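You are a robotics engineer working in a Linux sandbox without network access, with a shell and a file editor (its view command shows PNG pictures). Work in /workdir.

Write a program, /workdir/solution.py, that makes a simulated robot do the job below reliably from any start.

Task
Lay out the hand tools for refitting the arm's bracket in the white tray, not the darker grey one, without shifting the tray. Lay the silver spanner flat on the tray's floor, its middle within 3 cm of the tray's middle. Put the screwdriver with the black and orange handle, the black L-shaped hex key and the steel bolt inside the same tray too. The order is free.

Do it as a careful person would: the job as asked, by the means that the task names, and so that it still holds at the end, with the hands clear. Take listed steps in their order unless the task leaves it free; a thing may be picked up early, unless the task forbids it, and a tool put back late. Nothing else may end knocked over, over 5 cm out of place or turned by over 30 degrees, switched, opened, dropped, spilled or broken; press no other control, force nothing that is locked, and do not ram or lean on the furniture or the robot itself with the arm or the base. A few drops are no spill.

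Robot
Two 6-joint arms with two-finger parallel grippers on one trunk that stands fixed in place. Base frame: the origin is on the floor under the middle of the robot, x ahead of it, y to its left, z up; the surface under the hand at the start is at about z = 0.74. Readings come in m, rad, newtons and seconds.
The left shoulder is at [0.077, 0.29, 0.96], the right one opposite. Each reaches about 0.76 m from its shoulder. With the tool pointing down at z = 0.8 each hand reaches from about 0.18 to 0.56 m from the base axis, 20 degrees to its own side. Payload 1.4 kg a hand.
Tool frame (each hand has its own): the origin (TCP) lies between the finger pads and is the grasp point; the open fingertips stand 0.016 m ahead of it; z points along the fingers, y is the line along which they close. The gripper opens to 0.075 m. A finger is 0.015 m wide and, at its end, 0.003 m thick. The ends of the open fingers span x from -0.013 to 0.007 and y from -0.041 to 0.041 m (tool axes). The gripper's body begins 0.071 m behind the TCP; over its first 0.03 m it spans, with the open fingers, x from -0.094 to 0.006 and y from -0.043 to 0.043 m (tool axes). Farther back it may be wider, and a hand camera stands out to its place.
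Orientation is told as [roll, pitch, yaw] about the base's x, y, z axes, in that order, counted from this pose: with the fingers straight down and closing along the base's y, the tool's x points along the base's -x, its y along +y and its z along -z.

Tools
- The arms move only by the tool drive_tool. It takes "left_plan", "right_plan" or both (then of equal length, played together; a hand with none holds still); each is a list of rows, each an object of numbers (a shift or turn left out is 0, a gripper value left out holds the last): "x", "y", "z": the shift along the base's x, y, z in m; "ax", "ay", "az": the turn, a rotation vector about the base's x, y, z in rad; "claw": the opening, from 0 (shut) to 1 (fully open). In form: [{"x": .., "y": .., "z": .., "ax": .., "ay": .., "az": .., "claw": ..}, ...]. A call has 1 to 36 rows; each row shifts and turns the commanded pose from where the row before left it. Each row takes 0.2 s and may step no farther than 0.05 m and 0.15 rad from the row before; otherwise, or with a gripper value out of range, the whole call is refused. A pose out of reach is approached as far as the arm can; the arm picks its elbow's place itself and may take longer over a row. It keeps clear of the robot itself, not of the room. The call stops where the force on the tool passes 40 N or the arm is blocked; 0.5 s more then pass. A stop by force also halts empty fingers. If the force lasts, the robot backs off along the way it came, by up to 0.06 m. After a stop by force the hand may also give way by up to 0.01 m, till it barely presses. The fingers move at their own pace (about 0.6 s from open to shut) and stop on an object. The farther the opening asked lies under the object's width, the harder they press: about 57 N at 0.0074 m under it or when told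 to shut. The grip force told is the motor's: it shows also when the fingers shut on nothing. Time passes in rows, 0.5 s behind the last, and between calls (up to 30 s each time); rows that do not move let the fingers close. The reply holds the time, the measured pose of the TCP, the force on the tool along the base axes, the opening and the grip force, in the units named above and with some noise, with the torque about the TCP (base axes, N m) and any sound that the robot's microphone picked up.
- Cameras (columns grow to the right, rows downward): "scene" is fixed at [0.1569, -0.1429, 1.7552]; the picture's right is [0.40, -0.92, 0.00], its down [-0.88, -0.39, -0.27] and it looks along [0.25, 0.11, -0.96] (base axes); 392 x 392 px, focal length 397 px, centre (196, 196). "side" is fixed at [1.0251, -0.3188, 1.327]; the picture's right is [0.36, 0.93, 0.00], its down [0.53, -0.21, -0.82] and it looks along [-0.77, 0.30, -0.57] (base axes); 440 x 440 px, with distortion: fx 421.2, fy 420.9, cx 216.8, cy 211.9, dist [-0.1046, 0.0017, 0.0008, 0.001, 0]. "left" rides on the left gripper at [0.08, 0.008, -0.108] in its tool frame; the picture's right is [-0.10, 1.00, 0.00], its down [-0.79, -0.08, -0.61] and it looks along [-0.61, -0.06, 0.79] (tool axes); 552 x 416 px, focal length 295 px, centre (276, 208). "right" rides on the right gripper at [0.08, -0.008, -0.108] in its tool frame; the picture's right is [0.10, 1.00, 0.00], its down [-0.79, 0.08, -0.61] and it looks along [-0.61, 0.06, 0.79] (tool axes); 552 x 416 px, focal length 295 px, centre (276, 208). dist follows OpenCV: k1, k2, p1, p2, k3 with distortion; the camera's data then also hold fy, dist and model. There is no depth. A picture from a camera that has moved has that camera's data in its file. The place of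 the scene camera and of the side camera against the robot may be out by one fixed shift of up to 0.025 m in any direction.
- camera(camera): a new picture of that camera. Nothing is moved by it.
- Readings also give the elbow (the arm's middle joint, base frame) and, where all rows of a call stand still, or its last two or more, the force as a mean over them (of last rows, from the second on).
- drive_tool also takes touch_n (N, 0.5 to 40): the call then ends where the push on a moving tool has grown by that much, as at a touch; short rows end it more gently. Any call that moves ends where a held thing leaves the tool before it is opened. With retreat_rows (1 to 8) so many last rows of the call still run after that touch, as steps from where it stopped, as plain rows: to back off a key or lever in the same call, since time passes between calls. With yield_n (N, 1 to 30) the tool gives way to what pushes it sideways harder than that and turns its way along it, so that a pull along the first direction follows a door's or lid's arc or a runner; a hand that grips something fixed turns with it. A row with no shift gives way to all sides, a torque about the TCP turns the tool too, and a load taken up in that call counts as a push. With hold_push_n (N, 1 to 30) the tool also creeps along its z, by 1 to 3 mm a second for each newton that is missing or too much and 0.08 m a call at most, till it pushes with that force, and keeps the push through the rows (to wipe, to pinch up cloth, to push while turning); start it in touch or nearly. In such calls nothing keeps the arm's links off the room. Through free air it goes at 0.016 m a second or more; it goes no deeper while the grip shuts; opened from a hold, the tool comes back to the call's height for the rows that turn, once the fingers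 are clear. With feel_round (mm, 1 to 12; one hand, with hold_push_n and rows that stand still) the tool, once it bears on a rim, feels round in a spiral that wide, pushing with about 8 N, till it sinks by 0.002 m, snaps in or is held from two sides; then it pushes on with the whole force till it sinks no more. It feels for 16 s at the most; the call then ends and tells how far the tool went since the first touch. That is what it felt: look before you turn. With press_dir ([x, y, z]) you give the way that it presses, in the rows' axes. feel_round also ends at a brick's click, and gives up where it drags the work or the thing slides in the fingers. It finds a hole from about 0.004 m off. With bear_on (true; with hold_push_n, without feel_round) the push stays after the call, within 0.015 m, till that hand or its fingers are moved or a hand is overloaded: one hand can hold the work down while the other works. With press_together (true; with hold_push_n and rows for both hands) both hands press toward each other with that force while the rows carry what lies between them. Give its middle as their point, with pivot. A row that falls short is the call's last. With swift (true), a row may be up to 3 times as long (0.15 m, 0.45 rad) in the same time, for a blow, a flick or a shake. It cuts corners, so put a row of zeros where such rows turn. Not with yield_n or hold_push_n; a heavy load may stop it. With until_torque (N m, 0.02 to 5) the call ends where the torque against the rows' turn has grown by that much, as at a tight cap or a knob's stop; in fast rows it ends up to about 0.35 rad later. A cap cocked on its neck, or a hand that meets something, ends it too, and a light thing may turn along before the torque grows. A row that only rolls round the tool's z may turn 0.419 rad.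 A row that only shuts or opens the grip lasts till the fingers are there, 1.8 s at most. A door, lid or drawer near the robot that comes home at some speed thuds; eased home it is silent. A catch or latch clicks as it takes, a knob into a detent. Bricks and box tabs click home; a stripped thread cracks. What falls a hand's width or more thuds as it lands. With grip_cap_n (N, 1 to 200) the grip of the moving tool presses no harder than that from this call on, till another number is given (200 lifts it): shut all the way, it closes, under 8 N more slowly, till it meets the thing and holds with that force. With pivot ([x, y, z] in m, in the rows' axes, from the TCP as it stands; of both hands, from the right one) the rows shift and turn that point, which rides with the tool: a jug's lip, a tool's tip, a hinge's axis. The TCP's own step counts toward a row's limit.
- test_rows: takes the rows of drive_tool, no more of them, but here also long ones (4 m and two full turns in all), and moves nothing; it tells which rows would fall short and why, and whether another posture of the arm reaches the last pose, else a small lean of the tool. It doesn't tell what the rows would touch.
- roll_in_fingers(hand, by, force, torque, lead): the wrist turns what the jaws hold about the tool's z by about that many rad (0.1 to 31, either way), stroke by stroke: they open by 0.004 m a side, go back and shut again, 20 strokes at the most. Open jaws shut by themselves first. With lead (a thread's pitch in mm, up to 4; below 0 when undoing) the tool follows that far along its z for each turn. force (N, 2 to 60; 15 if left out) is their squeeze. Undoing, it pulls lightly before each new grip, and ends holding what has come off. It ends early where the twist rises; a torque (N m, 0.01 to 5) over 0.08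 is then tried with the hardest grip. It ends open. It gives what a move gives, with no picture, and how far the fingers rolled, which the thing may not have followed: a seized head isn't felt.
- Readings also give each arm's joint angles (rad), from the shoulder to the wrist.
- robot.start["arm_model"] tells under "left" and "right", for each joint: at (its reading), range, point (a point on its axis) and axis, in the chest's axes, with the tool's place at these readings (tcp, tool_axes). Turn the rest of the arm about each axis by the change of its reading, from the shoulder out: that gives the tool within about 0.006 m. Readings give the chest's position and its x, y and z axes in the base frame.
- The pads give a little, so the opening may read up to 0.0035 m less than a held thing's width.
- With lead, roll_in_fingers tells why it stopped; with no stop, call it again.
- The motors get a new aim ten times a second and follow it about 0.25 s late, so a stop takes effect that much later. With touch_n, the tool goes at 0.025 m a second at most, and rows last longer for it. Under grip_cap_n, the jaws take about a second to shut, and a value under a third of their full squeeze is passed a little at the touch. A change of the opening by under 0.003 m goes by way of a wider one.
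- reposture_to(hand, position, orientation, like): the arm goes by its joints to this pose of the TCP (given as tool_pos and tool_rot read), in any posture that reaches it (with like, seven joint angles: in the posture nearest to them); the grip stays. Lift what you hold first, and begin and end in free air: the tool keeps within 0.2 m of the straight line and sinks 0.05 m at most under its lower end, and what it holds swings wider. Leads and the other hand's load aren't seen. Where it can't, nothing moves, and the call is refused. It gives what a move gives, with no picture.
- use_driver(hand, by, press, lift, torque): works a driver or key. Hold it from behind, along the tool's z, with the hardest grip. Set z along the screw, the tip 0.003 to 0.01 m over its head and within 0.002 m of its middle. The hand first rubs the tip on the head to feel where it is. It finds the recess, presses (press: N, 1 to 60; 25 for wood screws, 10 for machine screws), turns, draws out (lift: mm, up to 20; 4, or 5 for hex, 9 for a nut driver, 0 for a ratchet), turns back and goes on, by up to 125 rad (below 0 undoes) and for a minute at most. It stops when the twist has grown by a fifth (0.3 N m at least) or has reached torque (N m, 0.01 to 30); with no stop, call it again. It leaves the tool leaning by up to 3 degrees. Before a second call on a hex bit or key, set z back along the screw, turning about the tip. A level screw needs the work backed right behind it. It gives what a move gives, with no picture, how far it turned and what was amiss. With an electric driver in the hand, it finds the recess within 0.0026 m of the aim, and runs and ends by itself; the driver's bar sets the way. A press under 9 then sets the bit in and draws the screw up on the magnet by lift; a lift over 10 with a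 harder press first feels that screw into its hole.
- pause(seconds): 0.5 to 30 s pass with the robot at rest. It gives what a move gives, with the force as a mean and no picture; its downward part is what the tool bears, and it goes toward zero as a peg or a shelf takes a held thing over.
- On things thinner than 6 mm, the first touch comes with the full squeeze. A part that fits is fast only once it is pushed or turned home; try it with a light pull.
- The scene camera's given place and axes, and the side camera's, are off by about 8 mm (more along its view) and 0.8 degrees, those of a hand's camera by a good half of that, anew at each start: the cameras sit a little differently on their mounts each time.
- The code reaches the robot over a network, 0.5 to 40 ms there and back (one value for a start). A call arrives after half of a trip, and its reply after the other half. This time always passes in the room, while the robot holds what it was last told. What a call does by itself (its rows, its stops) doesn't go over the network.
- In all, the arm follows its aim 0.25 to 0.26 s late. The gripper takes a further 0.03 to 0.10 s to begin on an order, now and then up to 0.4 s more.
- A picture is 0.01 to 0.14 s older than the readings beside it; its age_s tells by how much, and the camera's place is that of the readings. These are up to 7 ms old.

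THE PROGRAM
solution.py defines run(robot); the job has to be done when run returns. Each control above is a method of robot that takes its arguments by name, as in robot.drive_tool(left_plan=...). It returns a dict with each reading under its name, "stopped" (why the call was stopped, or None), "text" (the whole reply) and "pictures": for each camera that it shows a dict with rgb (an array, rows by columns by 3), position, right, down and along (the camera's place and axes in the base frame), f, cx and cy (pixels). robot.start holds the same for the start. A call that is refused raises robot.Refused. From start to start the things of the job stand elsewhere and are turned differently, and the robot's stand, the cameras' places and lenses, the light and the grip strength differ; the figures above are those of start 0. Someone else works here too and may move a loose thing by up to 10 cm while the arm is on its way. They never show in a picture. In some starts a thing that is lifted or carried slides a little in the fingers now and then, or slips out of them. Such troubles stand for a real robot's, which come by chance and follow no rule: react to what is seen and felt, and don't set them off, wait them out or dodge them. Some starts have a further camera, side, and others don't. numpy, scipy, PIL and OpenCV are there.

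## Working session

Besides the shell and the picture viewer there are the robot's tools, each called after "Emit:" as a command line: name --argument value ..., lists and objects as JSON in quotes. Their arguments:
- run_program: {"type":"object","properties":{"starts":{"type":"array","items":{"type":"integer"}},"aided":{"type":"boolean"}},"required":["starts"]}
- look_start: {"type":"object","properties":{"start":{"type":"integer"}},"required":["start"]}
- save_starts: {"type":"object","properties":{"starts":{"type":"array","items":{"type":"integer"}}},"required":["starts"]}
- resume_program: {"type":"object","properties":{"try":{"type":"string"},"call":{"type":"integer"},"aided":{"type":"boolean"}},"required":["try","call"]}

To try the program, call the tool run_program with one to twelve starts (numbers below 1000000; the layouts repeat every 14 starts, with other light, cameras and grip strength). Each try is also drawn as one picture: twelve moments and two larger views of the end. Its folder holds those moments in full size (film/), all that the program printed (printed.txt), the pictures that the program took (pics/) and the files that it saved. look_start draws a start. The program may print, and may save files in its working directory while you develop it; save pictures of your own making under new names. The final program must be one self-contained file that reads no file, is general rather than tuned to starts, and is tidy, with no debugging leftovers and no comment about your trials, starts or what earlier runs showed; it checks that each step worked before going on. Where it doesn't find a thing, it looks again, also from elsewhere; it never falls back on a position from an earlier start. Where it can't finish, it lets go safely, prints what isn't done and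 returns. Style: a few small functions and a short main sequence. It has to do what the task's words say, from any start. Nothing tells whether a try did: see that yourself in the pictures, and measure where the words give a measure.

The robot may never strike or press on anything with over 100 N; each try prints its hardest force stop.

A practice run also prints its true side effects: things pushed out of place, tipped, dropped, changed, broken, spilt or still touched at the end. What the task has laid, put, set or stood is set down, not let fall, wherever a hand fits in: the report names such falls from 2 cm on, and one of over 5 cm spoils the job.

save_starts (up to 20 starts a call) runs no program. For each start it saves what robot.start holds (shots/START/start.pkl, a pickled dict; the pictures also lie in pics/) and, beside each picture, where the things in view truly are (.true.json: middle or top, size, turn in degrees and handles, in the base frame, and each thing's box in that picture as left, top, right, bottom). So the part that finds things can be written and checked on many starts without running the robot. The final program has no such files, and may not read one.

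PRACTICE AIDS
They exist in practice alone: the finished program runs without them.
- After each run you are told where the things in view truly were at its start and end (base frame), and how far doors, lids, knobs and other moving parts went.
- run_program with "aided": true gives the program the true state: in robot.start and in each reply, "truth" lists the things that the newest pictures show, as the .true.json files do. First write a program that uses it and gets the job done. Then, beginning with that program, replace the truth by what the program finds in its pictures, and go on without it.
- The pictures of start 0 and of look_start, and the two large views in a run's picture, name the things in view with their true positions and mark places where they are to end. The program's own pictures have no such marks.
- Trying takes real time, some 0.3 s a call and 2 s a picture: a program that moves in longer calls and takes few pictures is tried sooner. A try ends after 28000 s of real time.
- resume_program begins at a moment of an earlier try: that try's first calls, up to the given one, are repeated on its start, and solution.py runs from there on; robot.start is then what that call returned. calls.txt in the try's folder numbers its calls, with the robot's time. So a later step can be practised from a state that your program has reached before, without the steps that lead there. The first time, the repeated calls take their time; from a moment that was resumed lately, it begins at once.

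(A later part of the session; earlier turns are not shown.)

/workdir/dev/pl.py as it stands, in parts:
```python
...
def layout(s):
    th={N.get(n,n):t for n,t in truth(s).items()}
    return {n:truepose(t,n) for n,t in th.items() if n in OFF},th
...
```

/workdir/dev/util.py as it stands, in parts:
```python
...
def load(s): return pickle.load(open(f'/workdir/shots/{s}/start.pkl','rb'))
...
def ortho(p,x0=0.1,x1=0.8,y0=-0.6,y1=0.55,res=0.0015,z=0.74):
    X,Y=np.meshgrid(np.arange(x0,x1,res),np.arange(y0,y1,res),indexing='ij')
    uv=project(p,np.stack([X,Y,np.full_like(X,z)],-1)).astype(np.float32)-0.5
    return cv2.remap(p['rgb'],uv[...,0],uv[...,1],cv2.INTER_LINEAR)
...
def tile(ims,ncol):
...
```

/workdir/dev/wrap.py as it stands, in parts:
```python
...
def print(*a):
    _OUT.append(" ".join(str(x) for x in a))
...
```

```bash
cd /workdir && cat runs/007_start4/trace.txt | cut -c1-220 | sed -n 1,140p
```

```text
   #1 t1.8 r 6 [0.0454, 0.1465, 0.0241] {} 1.0 -> [0.2687, -0.3605, 0.9861] [0.005, 0.011, 0.004] F [0.7, -0.7, -2.6] op 0.0753 0.1  
      TRUE spanner [0.614, -0.445, 0.744] yaw 0.0 tilt 1 [0.738, 0.749]
      TRUE screwdriver [0.439, 0.166, 0.755] yaw -21.0 tilt 0 [0.74, 0.771]
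      TRUE tray [0.592, -0.059, 0.757] yaw -85.0 tilt 0 [0.74, 0.775]
      TRUE hex key [0.367, -0.222, 0.742] yaw -52.0 tilt 0 [0.74, 0.745]
      TRUE bolt [0.329, -0.001, 0.749] yaw 46.0 tilt 0 [0.74, 0.757]
   #2 t4.9 l 13 [-0.0012, 0.3234, 0.0227] {} 1.0 -> [0.2689, 0.3615, 0.9912] [0.01, -0.002, 0.0] F [-2.7, -0.9, -1.5] op 0.0748 0.1  
   #3 t7.0 r 8 [-0.0187, 0.1905, 0.0039] {} 1.0 -> [0.251, -0.1696, 0.9948] [0.004, -0.007, -0.002] F [-1.6, -2.7, -2.5] op 0.0753 0.0  
   #5 picture 0 right
   #6 t9.8 r 6 [0.139, 0.0195, -0.0348] {} 1.0 -> [0.3896, -0.1466, 0.9604] [-0.002, -0.009, -0.003] F [-9.5, -3.9, -4.0] op 0.0753 0.0  
   #8 picture 1 right
   #9 t12.9 r 8 [0.0401, -0.1834, -0.0106] {} 1.0 -> [0.4288, -0.332, 0.9511] [-0.014, 0.0, 0.004] F [-8.3, 0.7, -3.9] op 0.0753 0.1  
   #11 picture 2 right
   #12 t15.8 r 7 [-0.159, -0.028, 0.0388] {} 1.0 -> [0.2741, -0.3602, 0.9868] [-0.002, 0.009, 0.002] F [4.1, 0.4, 2.6] op 0.0753 0.1  
   #14 picture 3 right
   #15 t20.9 l 8 [-0.0189, -0.1915, -0.0012] {} 1.0 -> [0.251, 0.1695, 0.9889] [-0.009, 0.007, -0.002] F [-3.1, 4.7, -2.6] op 0.0748 0.1  
   #17 picture 4 left
   #18 t23.6 l 6 [0.1391, -0.0194, -0.0289] {} 1.0 -> [0.3901, 0.1467, 0.9617] [-0.01, -0.005, 0.0] F [-5.8, 2.5, -2.5] op 0.0748 0.0  
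   #20 picture 5 left
   #21 t26.7 l 8 [0.0397, 0.1833, -0.0118] {} 1.0 -> [0.4287, 0.3309, 0.9496] [0.007, -0.003, 0.002] F [-4.8, -1.1, -0.4] op 0.0748 0.0  
   #23 picture 6 left
   #24 t29.6 l 7 [-0.1587, 0.0291, 0.0403] {} 1.0 -> [0.273, 0.3623, 0.9891] [0.007, 0.007, 0.004] F [4.1, 0.0, 1.3] op 0.0748 0.1  
   #26 picture 7 left
   #27 picture 8 scene
tray 0.8233764 [ 0.615  -0.045  -1.5041  1.    ] 2.3492477027818173 [ 0.579  -0.062  -1.4975  1.    ]
fit spanner 0.51 [ 0.4802 -0.1135  1.5708  1.    ]
fit screwdriver 0.61 [ 0.3911  0.1751 -0.3242  1.    ]
fit hex key 0.61 [ 0.2857 -0.3548  1.5308  1.    ]
fit bolt 0.8 [0.3358 0.0073 0.7978 1.    ]
fit spanner 0.84 [ 0.6108 -0.445   0.      1.    ]
fit screwdriver 0.47 [ 0.3926  0.1723 -0.3589  1.    ]
fit hex key 0.73 [ 0.3586 -0.2359 -0.9172  1.    ]
fit screwdriver 0.32 [ 0.7253 -0.6221  2.7674  1.    ]
fit screwdriver 0.42 [0.637  0.2008 0.8825 1.    ]
fit screwdriver 0.84 [ 0.3914  0.1813 -0.3889  1.    ]
plan spanner right cost 4.19 -0.022 [ 0. 32.  0.] -12.0 [ 0.579  -0.062   1.3963  1.    ]
   #28 t42.9 r 12 [0.2363, -0.0848, -0.1619] {} 1.0 -> [0.504, -0.4436, 0.8258] [0.047, -0.551, -0.058] F [-0.6, 1.8, 1.2] op 0.0753 0.2  
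   #30 picture 9 right
fit spanner 0.97 [ 0.6098 -0.4485 -0.03    1.    ]
   #31 t45.6 r 4 [0.0836, -0.0046, -0.0198] {} 0.45333333333333337 -> [0.5881, -0.4536, 0.8108] [0.042, -0.567, -0.087] F [-8.8, 2.3, 0.7] op 0.0337 0.0  
   #33 picture 10 right
fit spanner 0.85 [ 0.6128 -0.4455 -0.02    1.    ]
   #34 t47.8 r 1 [0.0026, 0.0084, -0.012] {}  -> [0.5913, -0.4439, 0.7968] [0.044, -0.548, -0.086] F [-10.1, 2.6, 1.4] op 0.0337 0.1  
   #35 t48.5 r 1 [-0.0005, -0.0012, -0.012] {}  -> [0.5951, -0.4456, 0.7917] [0.035, -0.571, -0.077] F [-0.6, -0.3, 2.3] op 0.0337 0.0  
   #36 t49.3 r 1 [-0.0043, 0.0005, -0.0119] {}  -> [0.5897, -0.4446, 0.7756] [0.04, -0.55, -0.075] F [-0.1, -0.4, 0.6] op 0.0337 0.1  
   #37 t50.0 r 1 [0.0011, -0.0005, -0.0065] {}  -> [0.5902, -0.445, 0.769] [0.04, -0.548, -0.079] F [-0.8, 1.0, 2.1] op 0.0337 0.0  
   #38 t50.8 r 1 [0.0006, -0.0001, -0.0043] {}  -> [0.5926, -0.4467, 0.7665] [0.039, -0.562, -0.075] F [5.2, -1.6, 0.8] op 0.0337 0.0  
   #39 t51.5 r 1 [-0.0018, 0.0016, -0.0035] {}  -> [0.592, -0.4447, 0.7641] [0.04, -0.559, -0.073] F [0.1, 0.3, 1.1] op 0.0337 0.1  
   #40 t52.2 r 1 [-0.0012, -0.0004, -0.003] {}  -> [0.591, -0.4449, 0.761] [0.04, -0.557, -0.073] F [-0.3, -0.8, 0.5] op 0.0337 0.0  
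   #41 t53.0 r 1 [0, 0, -0.003] {}  -> [0.5912, -0.4446, 0.7588] [0.04, -0.557, -0.073] F [1.3, 0.2, 2.0] op 0.0337 0.1  
   #42 t53.7 r 1 [0, 0, -0.003] {}  -> [0.5911, -0.4444, 0.7571] [0.04, -0.557, -0.073] F [-0.2, -1.4, 2.6] op 0.0337 0.1  
   #43 t54.4 r 1 [0, 0, -0.003] {}  -> [0.5912, -0.4443, 0.7569] [0.04, -0.557, -0.073] F [-0.9, -0.8, 4.0] op 0.0337 0.0  
   #44 t55.1 r 1 [0, 0, -0.003] {}  -> [0.5912, -0.4442, 0.7567] [0.04, -0.557, -0.073] F [-2.2, -0.7, 5.5] op 0.034 0.1  
   #45 t55.9 r 1 [0, 0, -0.003] {}  -> [0.5911, -0.4446, 0.7564] [0.04, -0.557, -0.073] F [-3.7, 1.3, 6.8] op 0.034 0.0  
down 0.0004
   #46 t56.6 r 1 [0, 0, 0.004] {}  -> [0.5911, -0.4453, 0.7565] [0.04, -0.557, -0.075] F [-5.4, 1.8, 5.7] op 0.034 0.1  
   #47 t57.5 r 1 [0, 0, 0] {} 0.0 -> [0.5917, -0.4471, 0.7566] [0.028, -0.558, -0.079] F [-4.3, 1.1, 3.6] op 0.012 54.2  
      TRUE spanner [0.614, -0.447, 0.744] yaw 0.0 tilt 1 [0.738, 0.749]
   #48 t59.1 r 5 [0.0, 0.0, 0.0694] {}  -> [0.5803, -0.443, 0.7965] [0.046, -0.506, -0.089] F [6.8, -1.4, -2.8] op 0.012 53.7  
      TRUE spanner [0.602, -0.443, 0.781] yaw 0.0 tilt 4 [0.77, 0.791]
   #49 t60.0 r 2 [0.0, 0.0, 0.0295] {}  -> [0.5818, -0.4431, 0.8261] [0.049, -0.508, -0.087] F [-0.9, 0.1, -2.1] op 0.012 54.0  
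      TRUE spanner [0.603, -0.443, 0.81] yaw 0.0 tilt 4 [0.8, 0.82]
plan spanner right cost 3.2 -0.022 [ 0. 32.  0.] -12.0 [ 0.579  -0.062   1.3963  1.    ]
   #50 t65.7 r 21 [-0.0066, 0.3594, -0.0001] {}  -> [0.5793, -0.0887, 0.8418] [-0.213, -0.586, 1.475] F [-2.9, -0.7, 0.1] op 0.012 54.2  
      TRUE spanner [0.587, -0.066, 0.829] yaw 81.0 tilt 12 [0.821, 0.836]
   #52 picture 11 right
tray (np.float64(0.5022862922833978), array([ 0.583 ,  0.017 , -1.4975,  1.    ])) [ 0.579  -0.062  -1.4975  1.    ]
   #53 t67.6 r 1 [-0.004, 0.0049, -0.012] {}  -> [0.576, -0.0816, 0.8319] [-0.209, -0.571, 1.482] F [-6.9, -3.0, 0.2] op 0.012 54.2  
      TRUE spanner [0.584, -0.06, 0.818] yaw 82.0 tilt 12 [0.81, 0.827]
   #54 t68.4 r 1 [-0.0008, -0.0021, -0.012] {}  -> [0.5761, -0.0824, 0.8211] [-0.214, -0.564, 1.475] F [-4.2, -1.4, 1.3] op 0.012 54.5  
      TRUE spanner [0.584, -0.061, 0.808] yaw 81.0 tilt 12 [0.798, 0.817]
   #55 t69.1 r 1 [-0.0009, -0.0013, -0.012] {}  -> [0.5742, -0.0832, 0.8088] [-0.199, -0.555, 1.466] F [5.1, 2.1, 0.1] op 0.012 54.1  
      TRUE spanner [0.582, -0.062, 0.795] yaw 81.0 tilt 12 [0.785, 0.804]
   #56 t69.8 r 1 [0.001, -0.0005, -0.012] {}  -> [0.5764, -0.0841, 0.7957] [-0.21, -0.562, 1.47] F [0.6, 0.9, 0.4] op 0.012 53.1  
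      TRUE spanner [0.583, -0.061, 0.782] yaw 81.0 tilt 12 [0.773, 0.792]
   #57 t70.6 r 1 [-0.0012, 0.0004, -0.012] {}  -> [0.5752, -0.0835, 0.7835] [-0.21, -0.562, 1.472] F [1.3, 0.1, 1.6] op 0.012 54.0  
      TRUE spanner [0.583, -0.061, 0.77] yaw 81.0 tilt 12 [0.761, 0.78]
   #58 t71.3 r 1 [-0.0, -0.0002, -0.0082] {}  -> [0.5757, -0.0836, 0.7754] [-0.211, -0.562, 1.472] F [-1.4, -0.8, 1.2] op 0.012 54.3  
      TRUE spanner [0.583, -0.061, 0.762] yaw 81.0 tilt 12 [0.753, 0.771]
   #59 t72.0 r 1 [-0.0005, -0.0001, -0.0055] {}  -> [0.5749, -0.0837, 0.771] [-0.211, -0.564, 1.472] F [-3.2, -1.4, 1.0] op 0.012 53.7  
      TRUE spanner [0.582, -0.061, 0.758] yaw 81.0 tilt 12 [0.748, 0.767]
   #60 t72.8 r 1 [0.0003, 0.0, -0.004] {}  -> [0.5743, -0.0851, 0.7662] [-0.206, -0.56, 1.466] F [-9.2, -3.2, 2.1] op 0.012 53.7  
      TRUE spanner [0.581, -0.061, 0.753] yaw 81.0 tilt 12 [0.743, 0.762]
   #61 t73.5 r 1 [0.0009, 0.0014, -0.003] {}  -> [0.5749, -0.0828, 0.7647] [-0.207, -0.562, 1.469] F [-10.1, -3.6, 1.8] op 0.012 54.1  
      TRUE spanner [0.582, -0.061, 0.751] yaw 81.0 tilt 12 [0.742, 0.761]
   #62 t74.2 r 1 [0, 0, -0.003] {}  -> [0.5759, -0.0817, 0.7645] [-0.213, -0.567, 1.475] F [-1.4, -0.7, 1.3] op 0.012 54.2  
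      TRUE spanner [0.584, -0.06, 0.751] yaw 81.0 tilt 12 [0.742, 0.76]
   #63 t75.0 r 1 [0, 0, -0.003] {}  -> [0.5772, -0.0807, 0.7637] [-0.218, -0.572, 1.478] F [-5.4, -2.1, 2.6] op 0.012 53.5  
   #64 t75.7 r 1 [0, 0, -0.003] {}  -> [0.5785, -0.0801, 0.7628] [-0.224, -0.576, 1.483] F [-3.6, -1.3, 3.2] op 0.012 55.0  
      TRUE spanner [0.586, -0.058, 0.75] yaw 81.0 tilt 13 [0.742, 0.758]
landed 0.0038
   #65 t76.4 r 1 [0, 0, 0.004] {}  -> [0.5787, -0.0796, 0.7632] [-0.224, -0.576, 1.482] F [-1.5, -1.1, 0.9] op 0.012 54.2  
   #66 t77.4 r 1 [0, 0, 0] {} 0.34666666666666673 -> [0.581, -0.0793, 0.7638] [-0.232, -0.578, 1.489] F [-5.9, -1.8, 2.8] op 0.0263 0.1  
      TRUE spanner [0.586, -0.057, 0.748] yaw 81.0 tilt 1 [0.742, 0.753]
   #67 t78.7 r 4 [0.0, 0.0, 0.0622] {}  -> [0.5743, -0.0812, 0.8089] [-0.192, -0.56, 1.468] F [-2.8, -1.0, -2.2] op 0.0263 0.0  
   #68 t79.6 r 2 [0.0, 0.0, 0.0171] {}  -> [0.5736, -0.0817, 0.823] [-0.185, -0.558, 1.464] F [-1.6, -0.9, -2.9] op 0.0263 0.1  
   #69 t80.8 r 3 [-0.0223, -0.0551, 0.0004] {} 1.0 -> [0.5536, -0.1355, 0.8296] [-0.217, -0.56, 1.468] F [7.2, 1.8, -0.7] op 0.0748 0.0  
   #71 picture 12 right
fit spanner 0.95 [ 0.585  -0.0615  1.3963  1.    ]
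plan screwdriver left cost 1.78 0 [ 0. 25.  0.] 12.0 [ 0.5247 -0.0058 -1.5708  1.    ]
   #72 t87.9 r 25 [-0.2829, -0.2244, 0.1612] {} 1.0 -> [0.2716, -0.3596, 0.993] [-0.002, -0.003, -0.033] F [0.0, 1.0, -1.7] op 0.0748 0.1  
   #73 t90.2 l 9 [0.0541, -0.1546, -0.1551] {} 1.0 -> [0.3278, 0.2075, 0.8361] [-0.005, -0.429, -0.372] F [-1.7, 2.2, 2.0] op 0.0748 0.1  
   #75 picture 13 left
fit screwdriver 0.74 [ 0.3999  0.1783 -0.3689  1.    ]
   #76 t93.1 l 4 [0.072, -0.0291, -0.0293] {} 0.72 -> [0.3952, 0.1788, 0.8052] [-0.007, -0.415, -0.344] F [-4.3, 1.4, 1.4] op 0.054 0.0  
   #78 picture 14 left
fit screwdriver 0.77 [ 0.4009  0.1768 -0.3689  1.    ]
   #79 t95.2 l 1 [0.0057, -0.002, -0.012] {}  -> [0.4018, 0.1761, 0.7931] [-0.003, -0.414, -0.347] F [-2.9, 3.3, 3.0] op 0.054 0.1  
   #80 t96.0 l 1 [-0.0009, 0.0007, -0.012] {}  -> [0.4069, 0.1736, 0.7848] [0.005, -0.441, -0.346] F [2.1, -0.1, 1.0] op 0.054 0.0  
   #81 t96.7 l 1 [-0.006, 0.0032, -0.0096] {}  -> [0.3991, 0.1774, 0.7743] [0.005, -0.426, -0.348] F [-2.5, -0.1, 2.9] op 0.054 0.1  
   #82 t97.5 l 1 [0.0018, -0.0006, -0.0061] {}  -> [0.3995, 0.1776, 0.7679] [0.003, -0.426, -0.348] F [-0.1, -0.9, 4.3] op 0.054 0.0  
   #83 t98.2 l 1 [0.0014, -0.0008, -0.004] {}  -> [0.3965, 0.1794, 0.7605] [-0.005, -0.407, -0.344] F [-2.9, 0.6, 1.3] op 0.054 0.0  
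   #84 t98.9 l 1 [0, 0, -0.003] {}  -> [0.3969, 0.1791, 0.7583] [-0.005, -0.407, -0.344] F [-3.3, 0.9, 1.6] op 0.054 0.1  
   #85 t99.7 l 1 [0, 0, -0.003] {}  -> [0.398, 0.1788, 0.7567] [-0.005, -0.41, -0.344] F [-1.0, 0.7, 2.7] op 0.054 0.1  
   #86 t100.4 l 1 [0, 0, -0.003] {}  -> [0.3979, 0.1788, 0.7565] [-0.005, -0.41, -0.344] F [-4.3, 1.5, 4.9] op 0.054 0.0  
   #87 t101.1 l 1 [0, 0, -0.003] {}  -> [0.3979, 0.179, 0.7562] [-0.009, -0.41, -0.342] F [-4.2, 0.1, 7.7] op 0.0539 0.0  
   #88 t101.8 l 1 [0, 0, -0.003] {}  -> [0.3982, 0.1791, 0.756] [-0.012, -0.41, -0.34] F [-5.8, 2.0, 10.5] op 0.0539 0.0  
down 0.0
   #89 t102.6 l 1 [0, 0, 0.004] {}  -> [0.3981, 0.1786, 0.7563] [-0.012, -0.409, -0.342] F [-4.2, 2.1, 6.7] op 0.0539 0.0  
   #90 t103.5 l 1 [0, 0, 0] {} 0.0 -> [0.401, 0.1784, 0.7565] [-0.01, -0.419, -0.342] F [-5.2, 0.7, 6.0] op 0.0311 53.7  
   #91 t105.0 l 5 [0.0, 0.0, 0.0695] {}  -> [0.3929, 0.1818, 0.8098] [-0.01, -0.379, -0.342] F [0.0, 0.0, -3.3] op 0.0311 53.7  
      TRUE screwdriver [0.431, 0.168, 0.806] yaw -21.0 tilt 3 [0.786, 0.826]
   #92 t105.8 l 1 [0.0, 0.0, 0.0162] {}  -> [0.3936, 0.1808, 0.8274] [-0.009, -0.387, -0.346] F [-0.4, 1.6, -2.6] op 0.0311 53.7  
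      TRUE screwdriver [0.432, 0.168, 0.824] yaw -21.0 tilt 3 [0.804, 0.843]
plan screwdriver left cost 1.23 0 [ 0. 25.  0.] 12.0 [ 0.5247 -0.0058 -1.5708  1.    ]
   #93 t109.8 l 17 [0.1311, -0.1866, -0.0014] {}  -> [0.5296, -0.0031, 0.8345] [0.209, -0.435, -1.634] F [-8.8, 5.0, -1.7] op 0.0311 54.4  
      TRUE screwdriver [0.532, -0.042, 0.831] yaw -89.0 tilt 13 [0.811, 0.85]
   #95 picture 15 left
tray (np.float64(0.275816939584128), array([ 0.686 , -0.136 , -1.6308,  1.    ])) [ 0.579  -0.062  -1.4975  1.    ]
   #96 t111.7 l 1 [-0.005, -0.0026, -0.012] {}  -> [0.5255, -0.0081, 0.8258] [0.213, -0.428, -1.65] F [-4.8, 2.7, 0.4] op 0.0311 54.1  
      TRUE screwdriver [0.527, -0.047, 0.822] yaw -90.0 tilt 13 [0.803, 0.841]
   #97 t112.4 l 1 [-0.0008, 0.0023, -0.012] {}  -> [0.5235, -0.0057, 0.8139] [0.215, -0.415, -1.648] F [-4.6, 3.3, 0.8] op 0.0311 54.0  
      TRUE screwdriver [0.526, -0.044, 0.809] yaw -90.0 tilt 14 [0.789, 0.83]
   #98 t113.2 l 1 [0.0012, -0.0001, -0.012] {}  -> [0.5234, -0.0056, 0.7989] [0.206, -0.408, -1.642] F [-3.9, 2.7, 0.7] op 0.0311 54.3  
      TRUE screwdriver [0.525, -0.044, 0.794] yaw -90.0 tilt 13 [0.773, 0.815]
   #99 t113.9 l 1 [0.0013, -0.0002, -0.012] {}  -> [0.5282, -0.0086, 0.7925] [0.229, -0.424, -1.644] F [0.6, -0.3, 0.6] op 0.0311 54.1  
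      TRUE screwdriver [0.531, -0.047, 0.788] yaw -90.0 tilt 14 [0.769, 0.808]
   #100 t114.6 l 1 [-0.0035, 0.0028, -0.0112] {}  -> [0.5247, -0.005, 0.7793] [0.216, -0.414, -1.644] F [-0.5, -0.7, 0.9] op 0.031 54.1  
      TRUE screwdriver [0.526, -0.044, 0.775] yaw -90.0 tilt 14 [0.755, 0.795]
   #101 t115.4 l 1 [0.0, -0.0008, -0.0068] {}  -> [0.5229, -0.0046, 0.7691] [0.204, -0.41, -1.639] F [-8.4, 5.0, 0.3] op 0.031 53.8  
```

```bash
cd /workdir/dev && python3 -c "
from pl import *
for s in range(14):
    P,th=layout(s)
    print(s,' | '.join('%s %s %s'%(n[:12],np.round(t['centre'][:2],2),'' if s else np.round(t['size'],3)) for n,t in th.items()))
"
```

```text
0 spanner [ 0.46 -0.34] [0.174 0.03  0.009] | screwdriver [0.38 0.29] [0.204 0.034 0.031] | tray [0.5  0.02] [0.3   0.24  0.035] | hex key [ 0.27 -0.07] [0.095 0.036 0.005] | bolt [0.3  0.15] [0.058 0.02  0.017] | red wooden b [0.53 0.27] [0.04 0.04 0.04] | yellow woode [0.63 0.24] [0.04 0.04 0.04] | blue wooden  [0.58 0.35] [0.04 0.04 0.04] | green wooden [0.52 0.45] [0.04 0.04 0.04]
1 spanner [ 0.36 -0.29]  | screwdriver [0.45 0.16]  | tray [ 0.49 -0.07]  | hex key [ 0.21 -0.12]  | bolt [0.24 0.01]  | red wooden b [0.53 0.27]  | small cup [ 0.54 -0.49]  | foam windscr [ 0.72 -0.17]  | yellow woode [0.63 0.24] 
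2 spanner [ 0.47 -0.27]  | screwdriver [0.4  0.34]  | tray [0.55 0.03]  | hex key [ 0.32 -0.09]  | bolt [0.28 0.22]  | red wooden b [0.58 0.32] 
3 spanner [ 0.54 -0.21]  | screwdriver [0.36 0.31]  | tray [ 0.54 -0.02]  | hex key [ 0.29 -0.14]  | bolt [0.41 0.21]  | red wooden b [0.58 0.32]  | small cup [ 0.59 -0.44] 
4 spanner [ 0.61 -0.44]  | screwdriver [0.44 0.17]  | tray [ 0.59 -0.06]  | hex key [ 0.37 -0.22]  | bolt [ 0.33 -0.  ] 
5 spanner [ 0.41 -0.43]  | screwdriver [0.27 0.24]  | tray [ 0.47 -0.06]  | hex key [ 0.35 -0.29]  | bolt [ 0.26 -0.07]  | red wooden b [0.53 0.22]  | yellow woode [0.63 0.19] 
6 spanner [ 0.42 -0.39]  | screwdriver [0.44 0.16]  | tray [ 0.55 -0.08]  | hex key [ 0.36 -0.18]  | bolt [0.3  0.12]  | red wooden b [0.58 0.22] 
7 spanner [ 0.56 -0.38]  | screwdriver [0.4  0.26]  | tray [ 0.55 -0.05]  | hex key [ 0.35 -0.11]  | bolt [0.28 0.08]  | red wooden b [0.58 0.27] 
8 spanner [ 0.45 -0.25]  | screwdriver [0.39 0.21]  | tray [ 0.53 -0.02]  | hex key [ 0.31 -0.2 ]  | bolt [ 0.31 -0.06]  | small cup [ 0.59 -0.49]  | red wooden b [0.58 0.27] 
9 spanner [ 0.42 -0.26]  | screwdriver [0.43 0.28]  | tray [ 0.51 -0.05]  | hex key [ 0.29 -0.08]  | bolt [0.36 0.16]  | red wooden b [0.58 0.27]  | small cup [ 0.59 -0.49]  | blue wooden  [0.63 0.35]  | yellow woode [0.68 0.24] 
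10 spanner [ 0.51 -0.33]  | screwdriver [0.45 0.34]  | tray [ 0.55 -0.03]  | hex key [ 0.28 -0.24]  | bolt [0.38 0.01]  | red wooden b [0.58 0.27]  | small cup [ 0.59 -0.49]  | yellow woode [0.68 0.24]  | blue wooden  [0.63 0.35] 
11 spanner [ 0.53 -0.28]  | screwdriver [0.31 0.26]  | tray [0.53 0.04]  | hex key [ 0.32 -0.26]  | bolt [0.35 0.02]  | red wooden b [0.53 0.27]  | small cup [ 0.54 -0.49]  | yellow woode [0.63 0.24]  | blue wooden  [0.58 0.35]  | green wooden [0.52 0.45] 
12 spanner [ 0.4  -0.26]  | screwdriver [0.43 0.28]  | tray [0.57 0.  ]  | hex key [ 0.36 -0.04]  | bolt [0.32 0.2 ]  | red wooden b [0.58 0.32]  | yellow woode [0.68 0.29]  | blue wooden  [0.63 0.4 ]  | green wooden [0.57 0.5 ] 
13 spanner [ 0.4  -0.23]  | screwdriver [0.33 0.17]  | tray [ 0.49 -0.06]  | hex key [ 0.25 -0.2 ]  | bolt [ 0.25 -0.02]  | red wooden b [0.53 0.27] 
```

View /workdir/start0/pics/000_side.png

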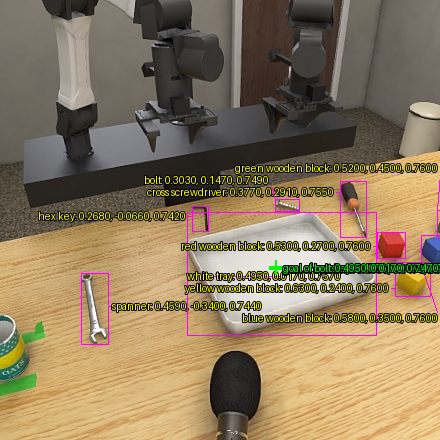

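```bash
cd /workdir/dev && python3 -c "
from util import *
ims=[]
for s in range(14):
    p=load(s)['pictures']['scene']
    im=ortho(p,0.05,0.95,-0.75,0.75,0.0035)[::-1,::-1,::-1].copy()
    cv2.putText(im,str(s),(5,20),0,.7,(0,0,255),2); ims.append(im)
cv2.imwrite('m1.png',tile(ims,3))
"
```

```text
(no output)
```

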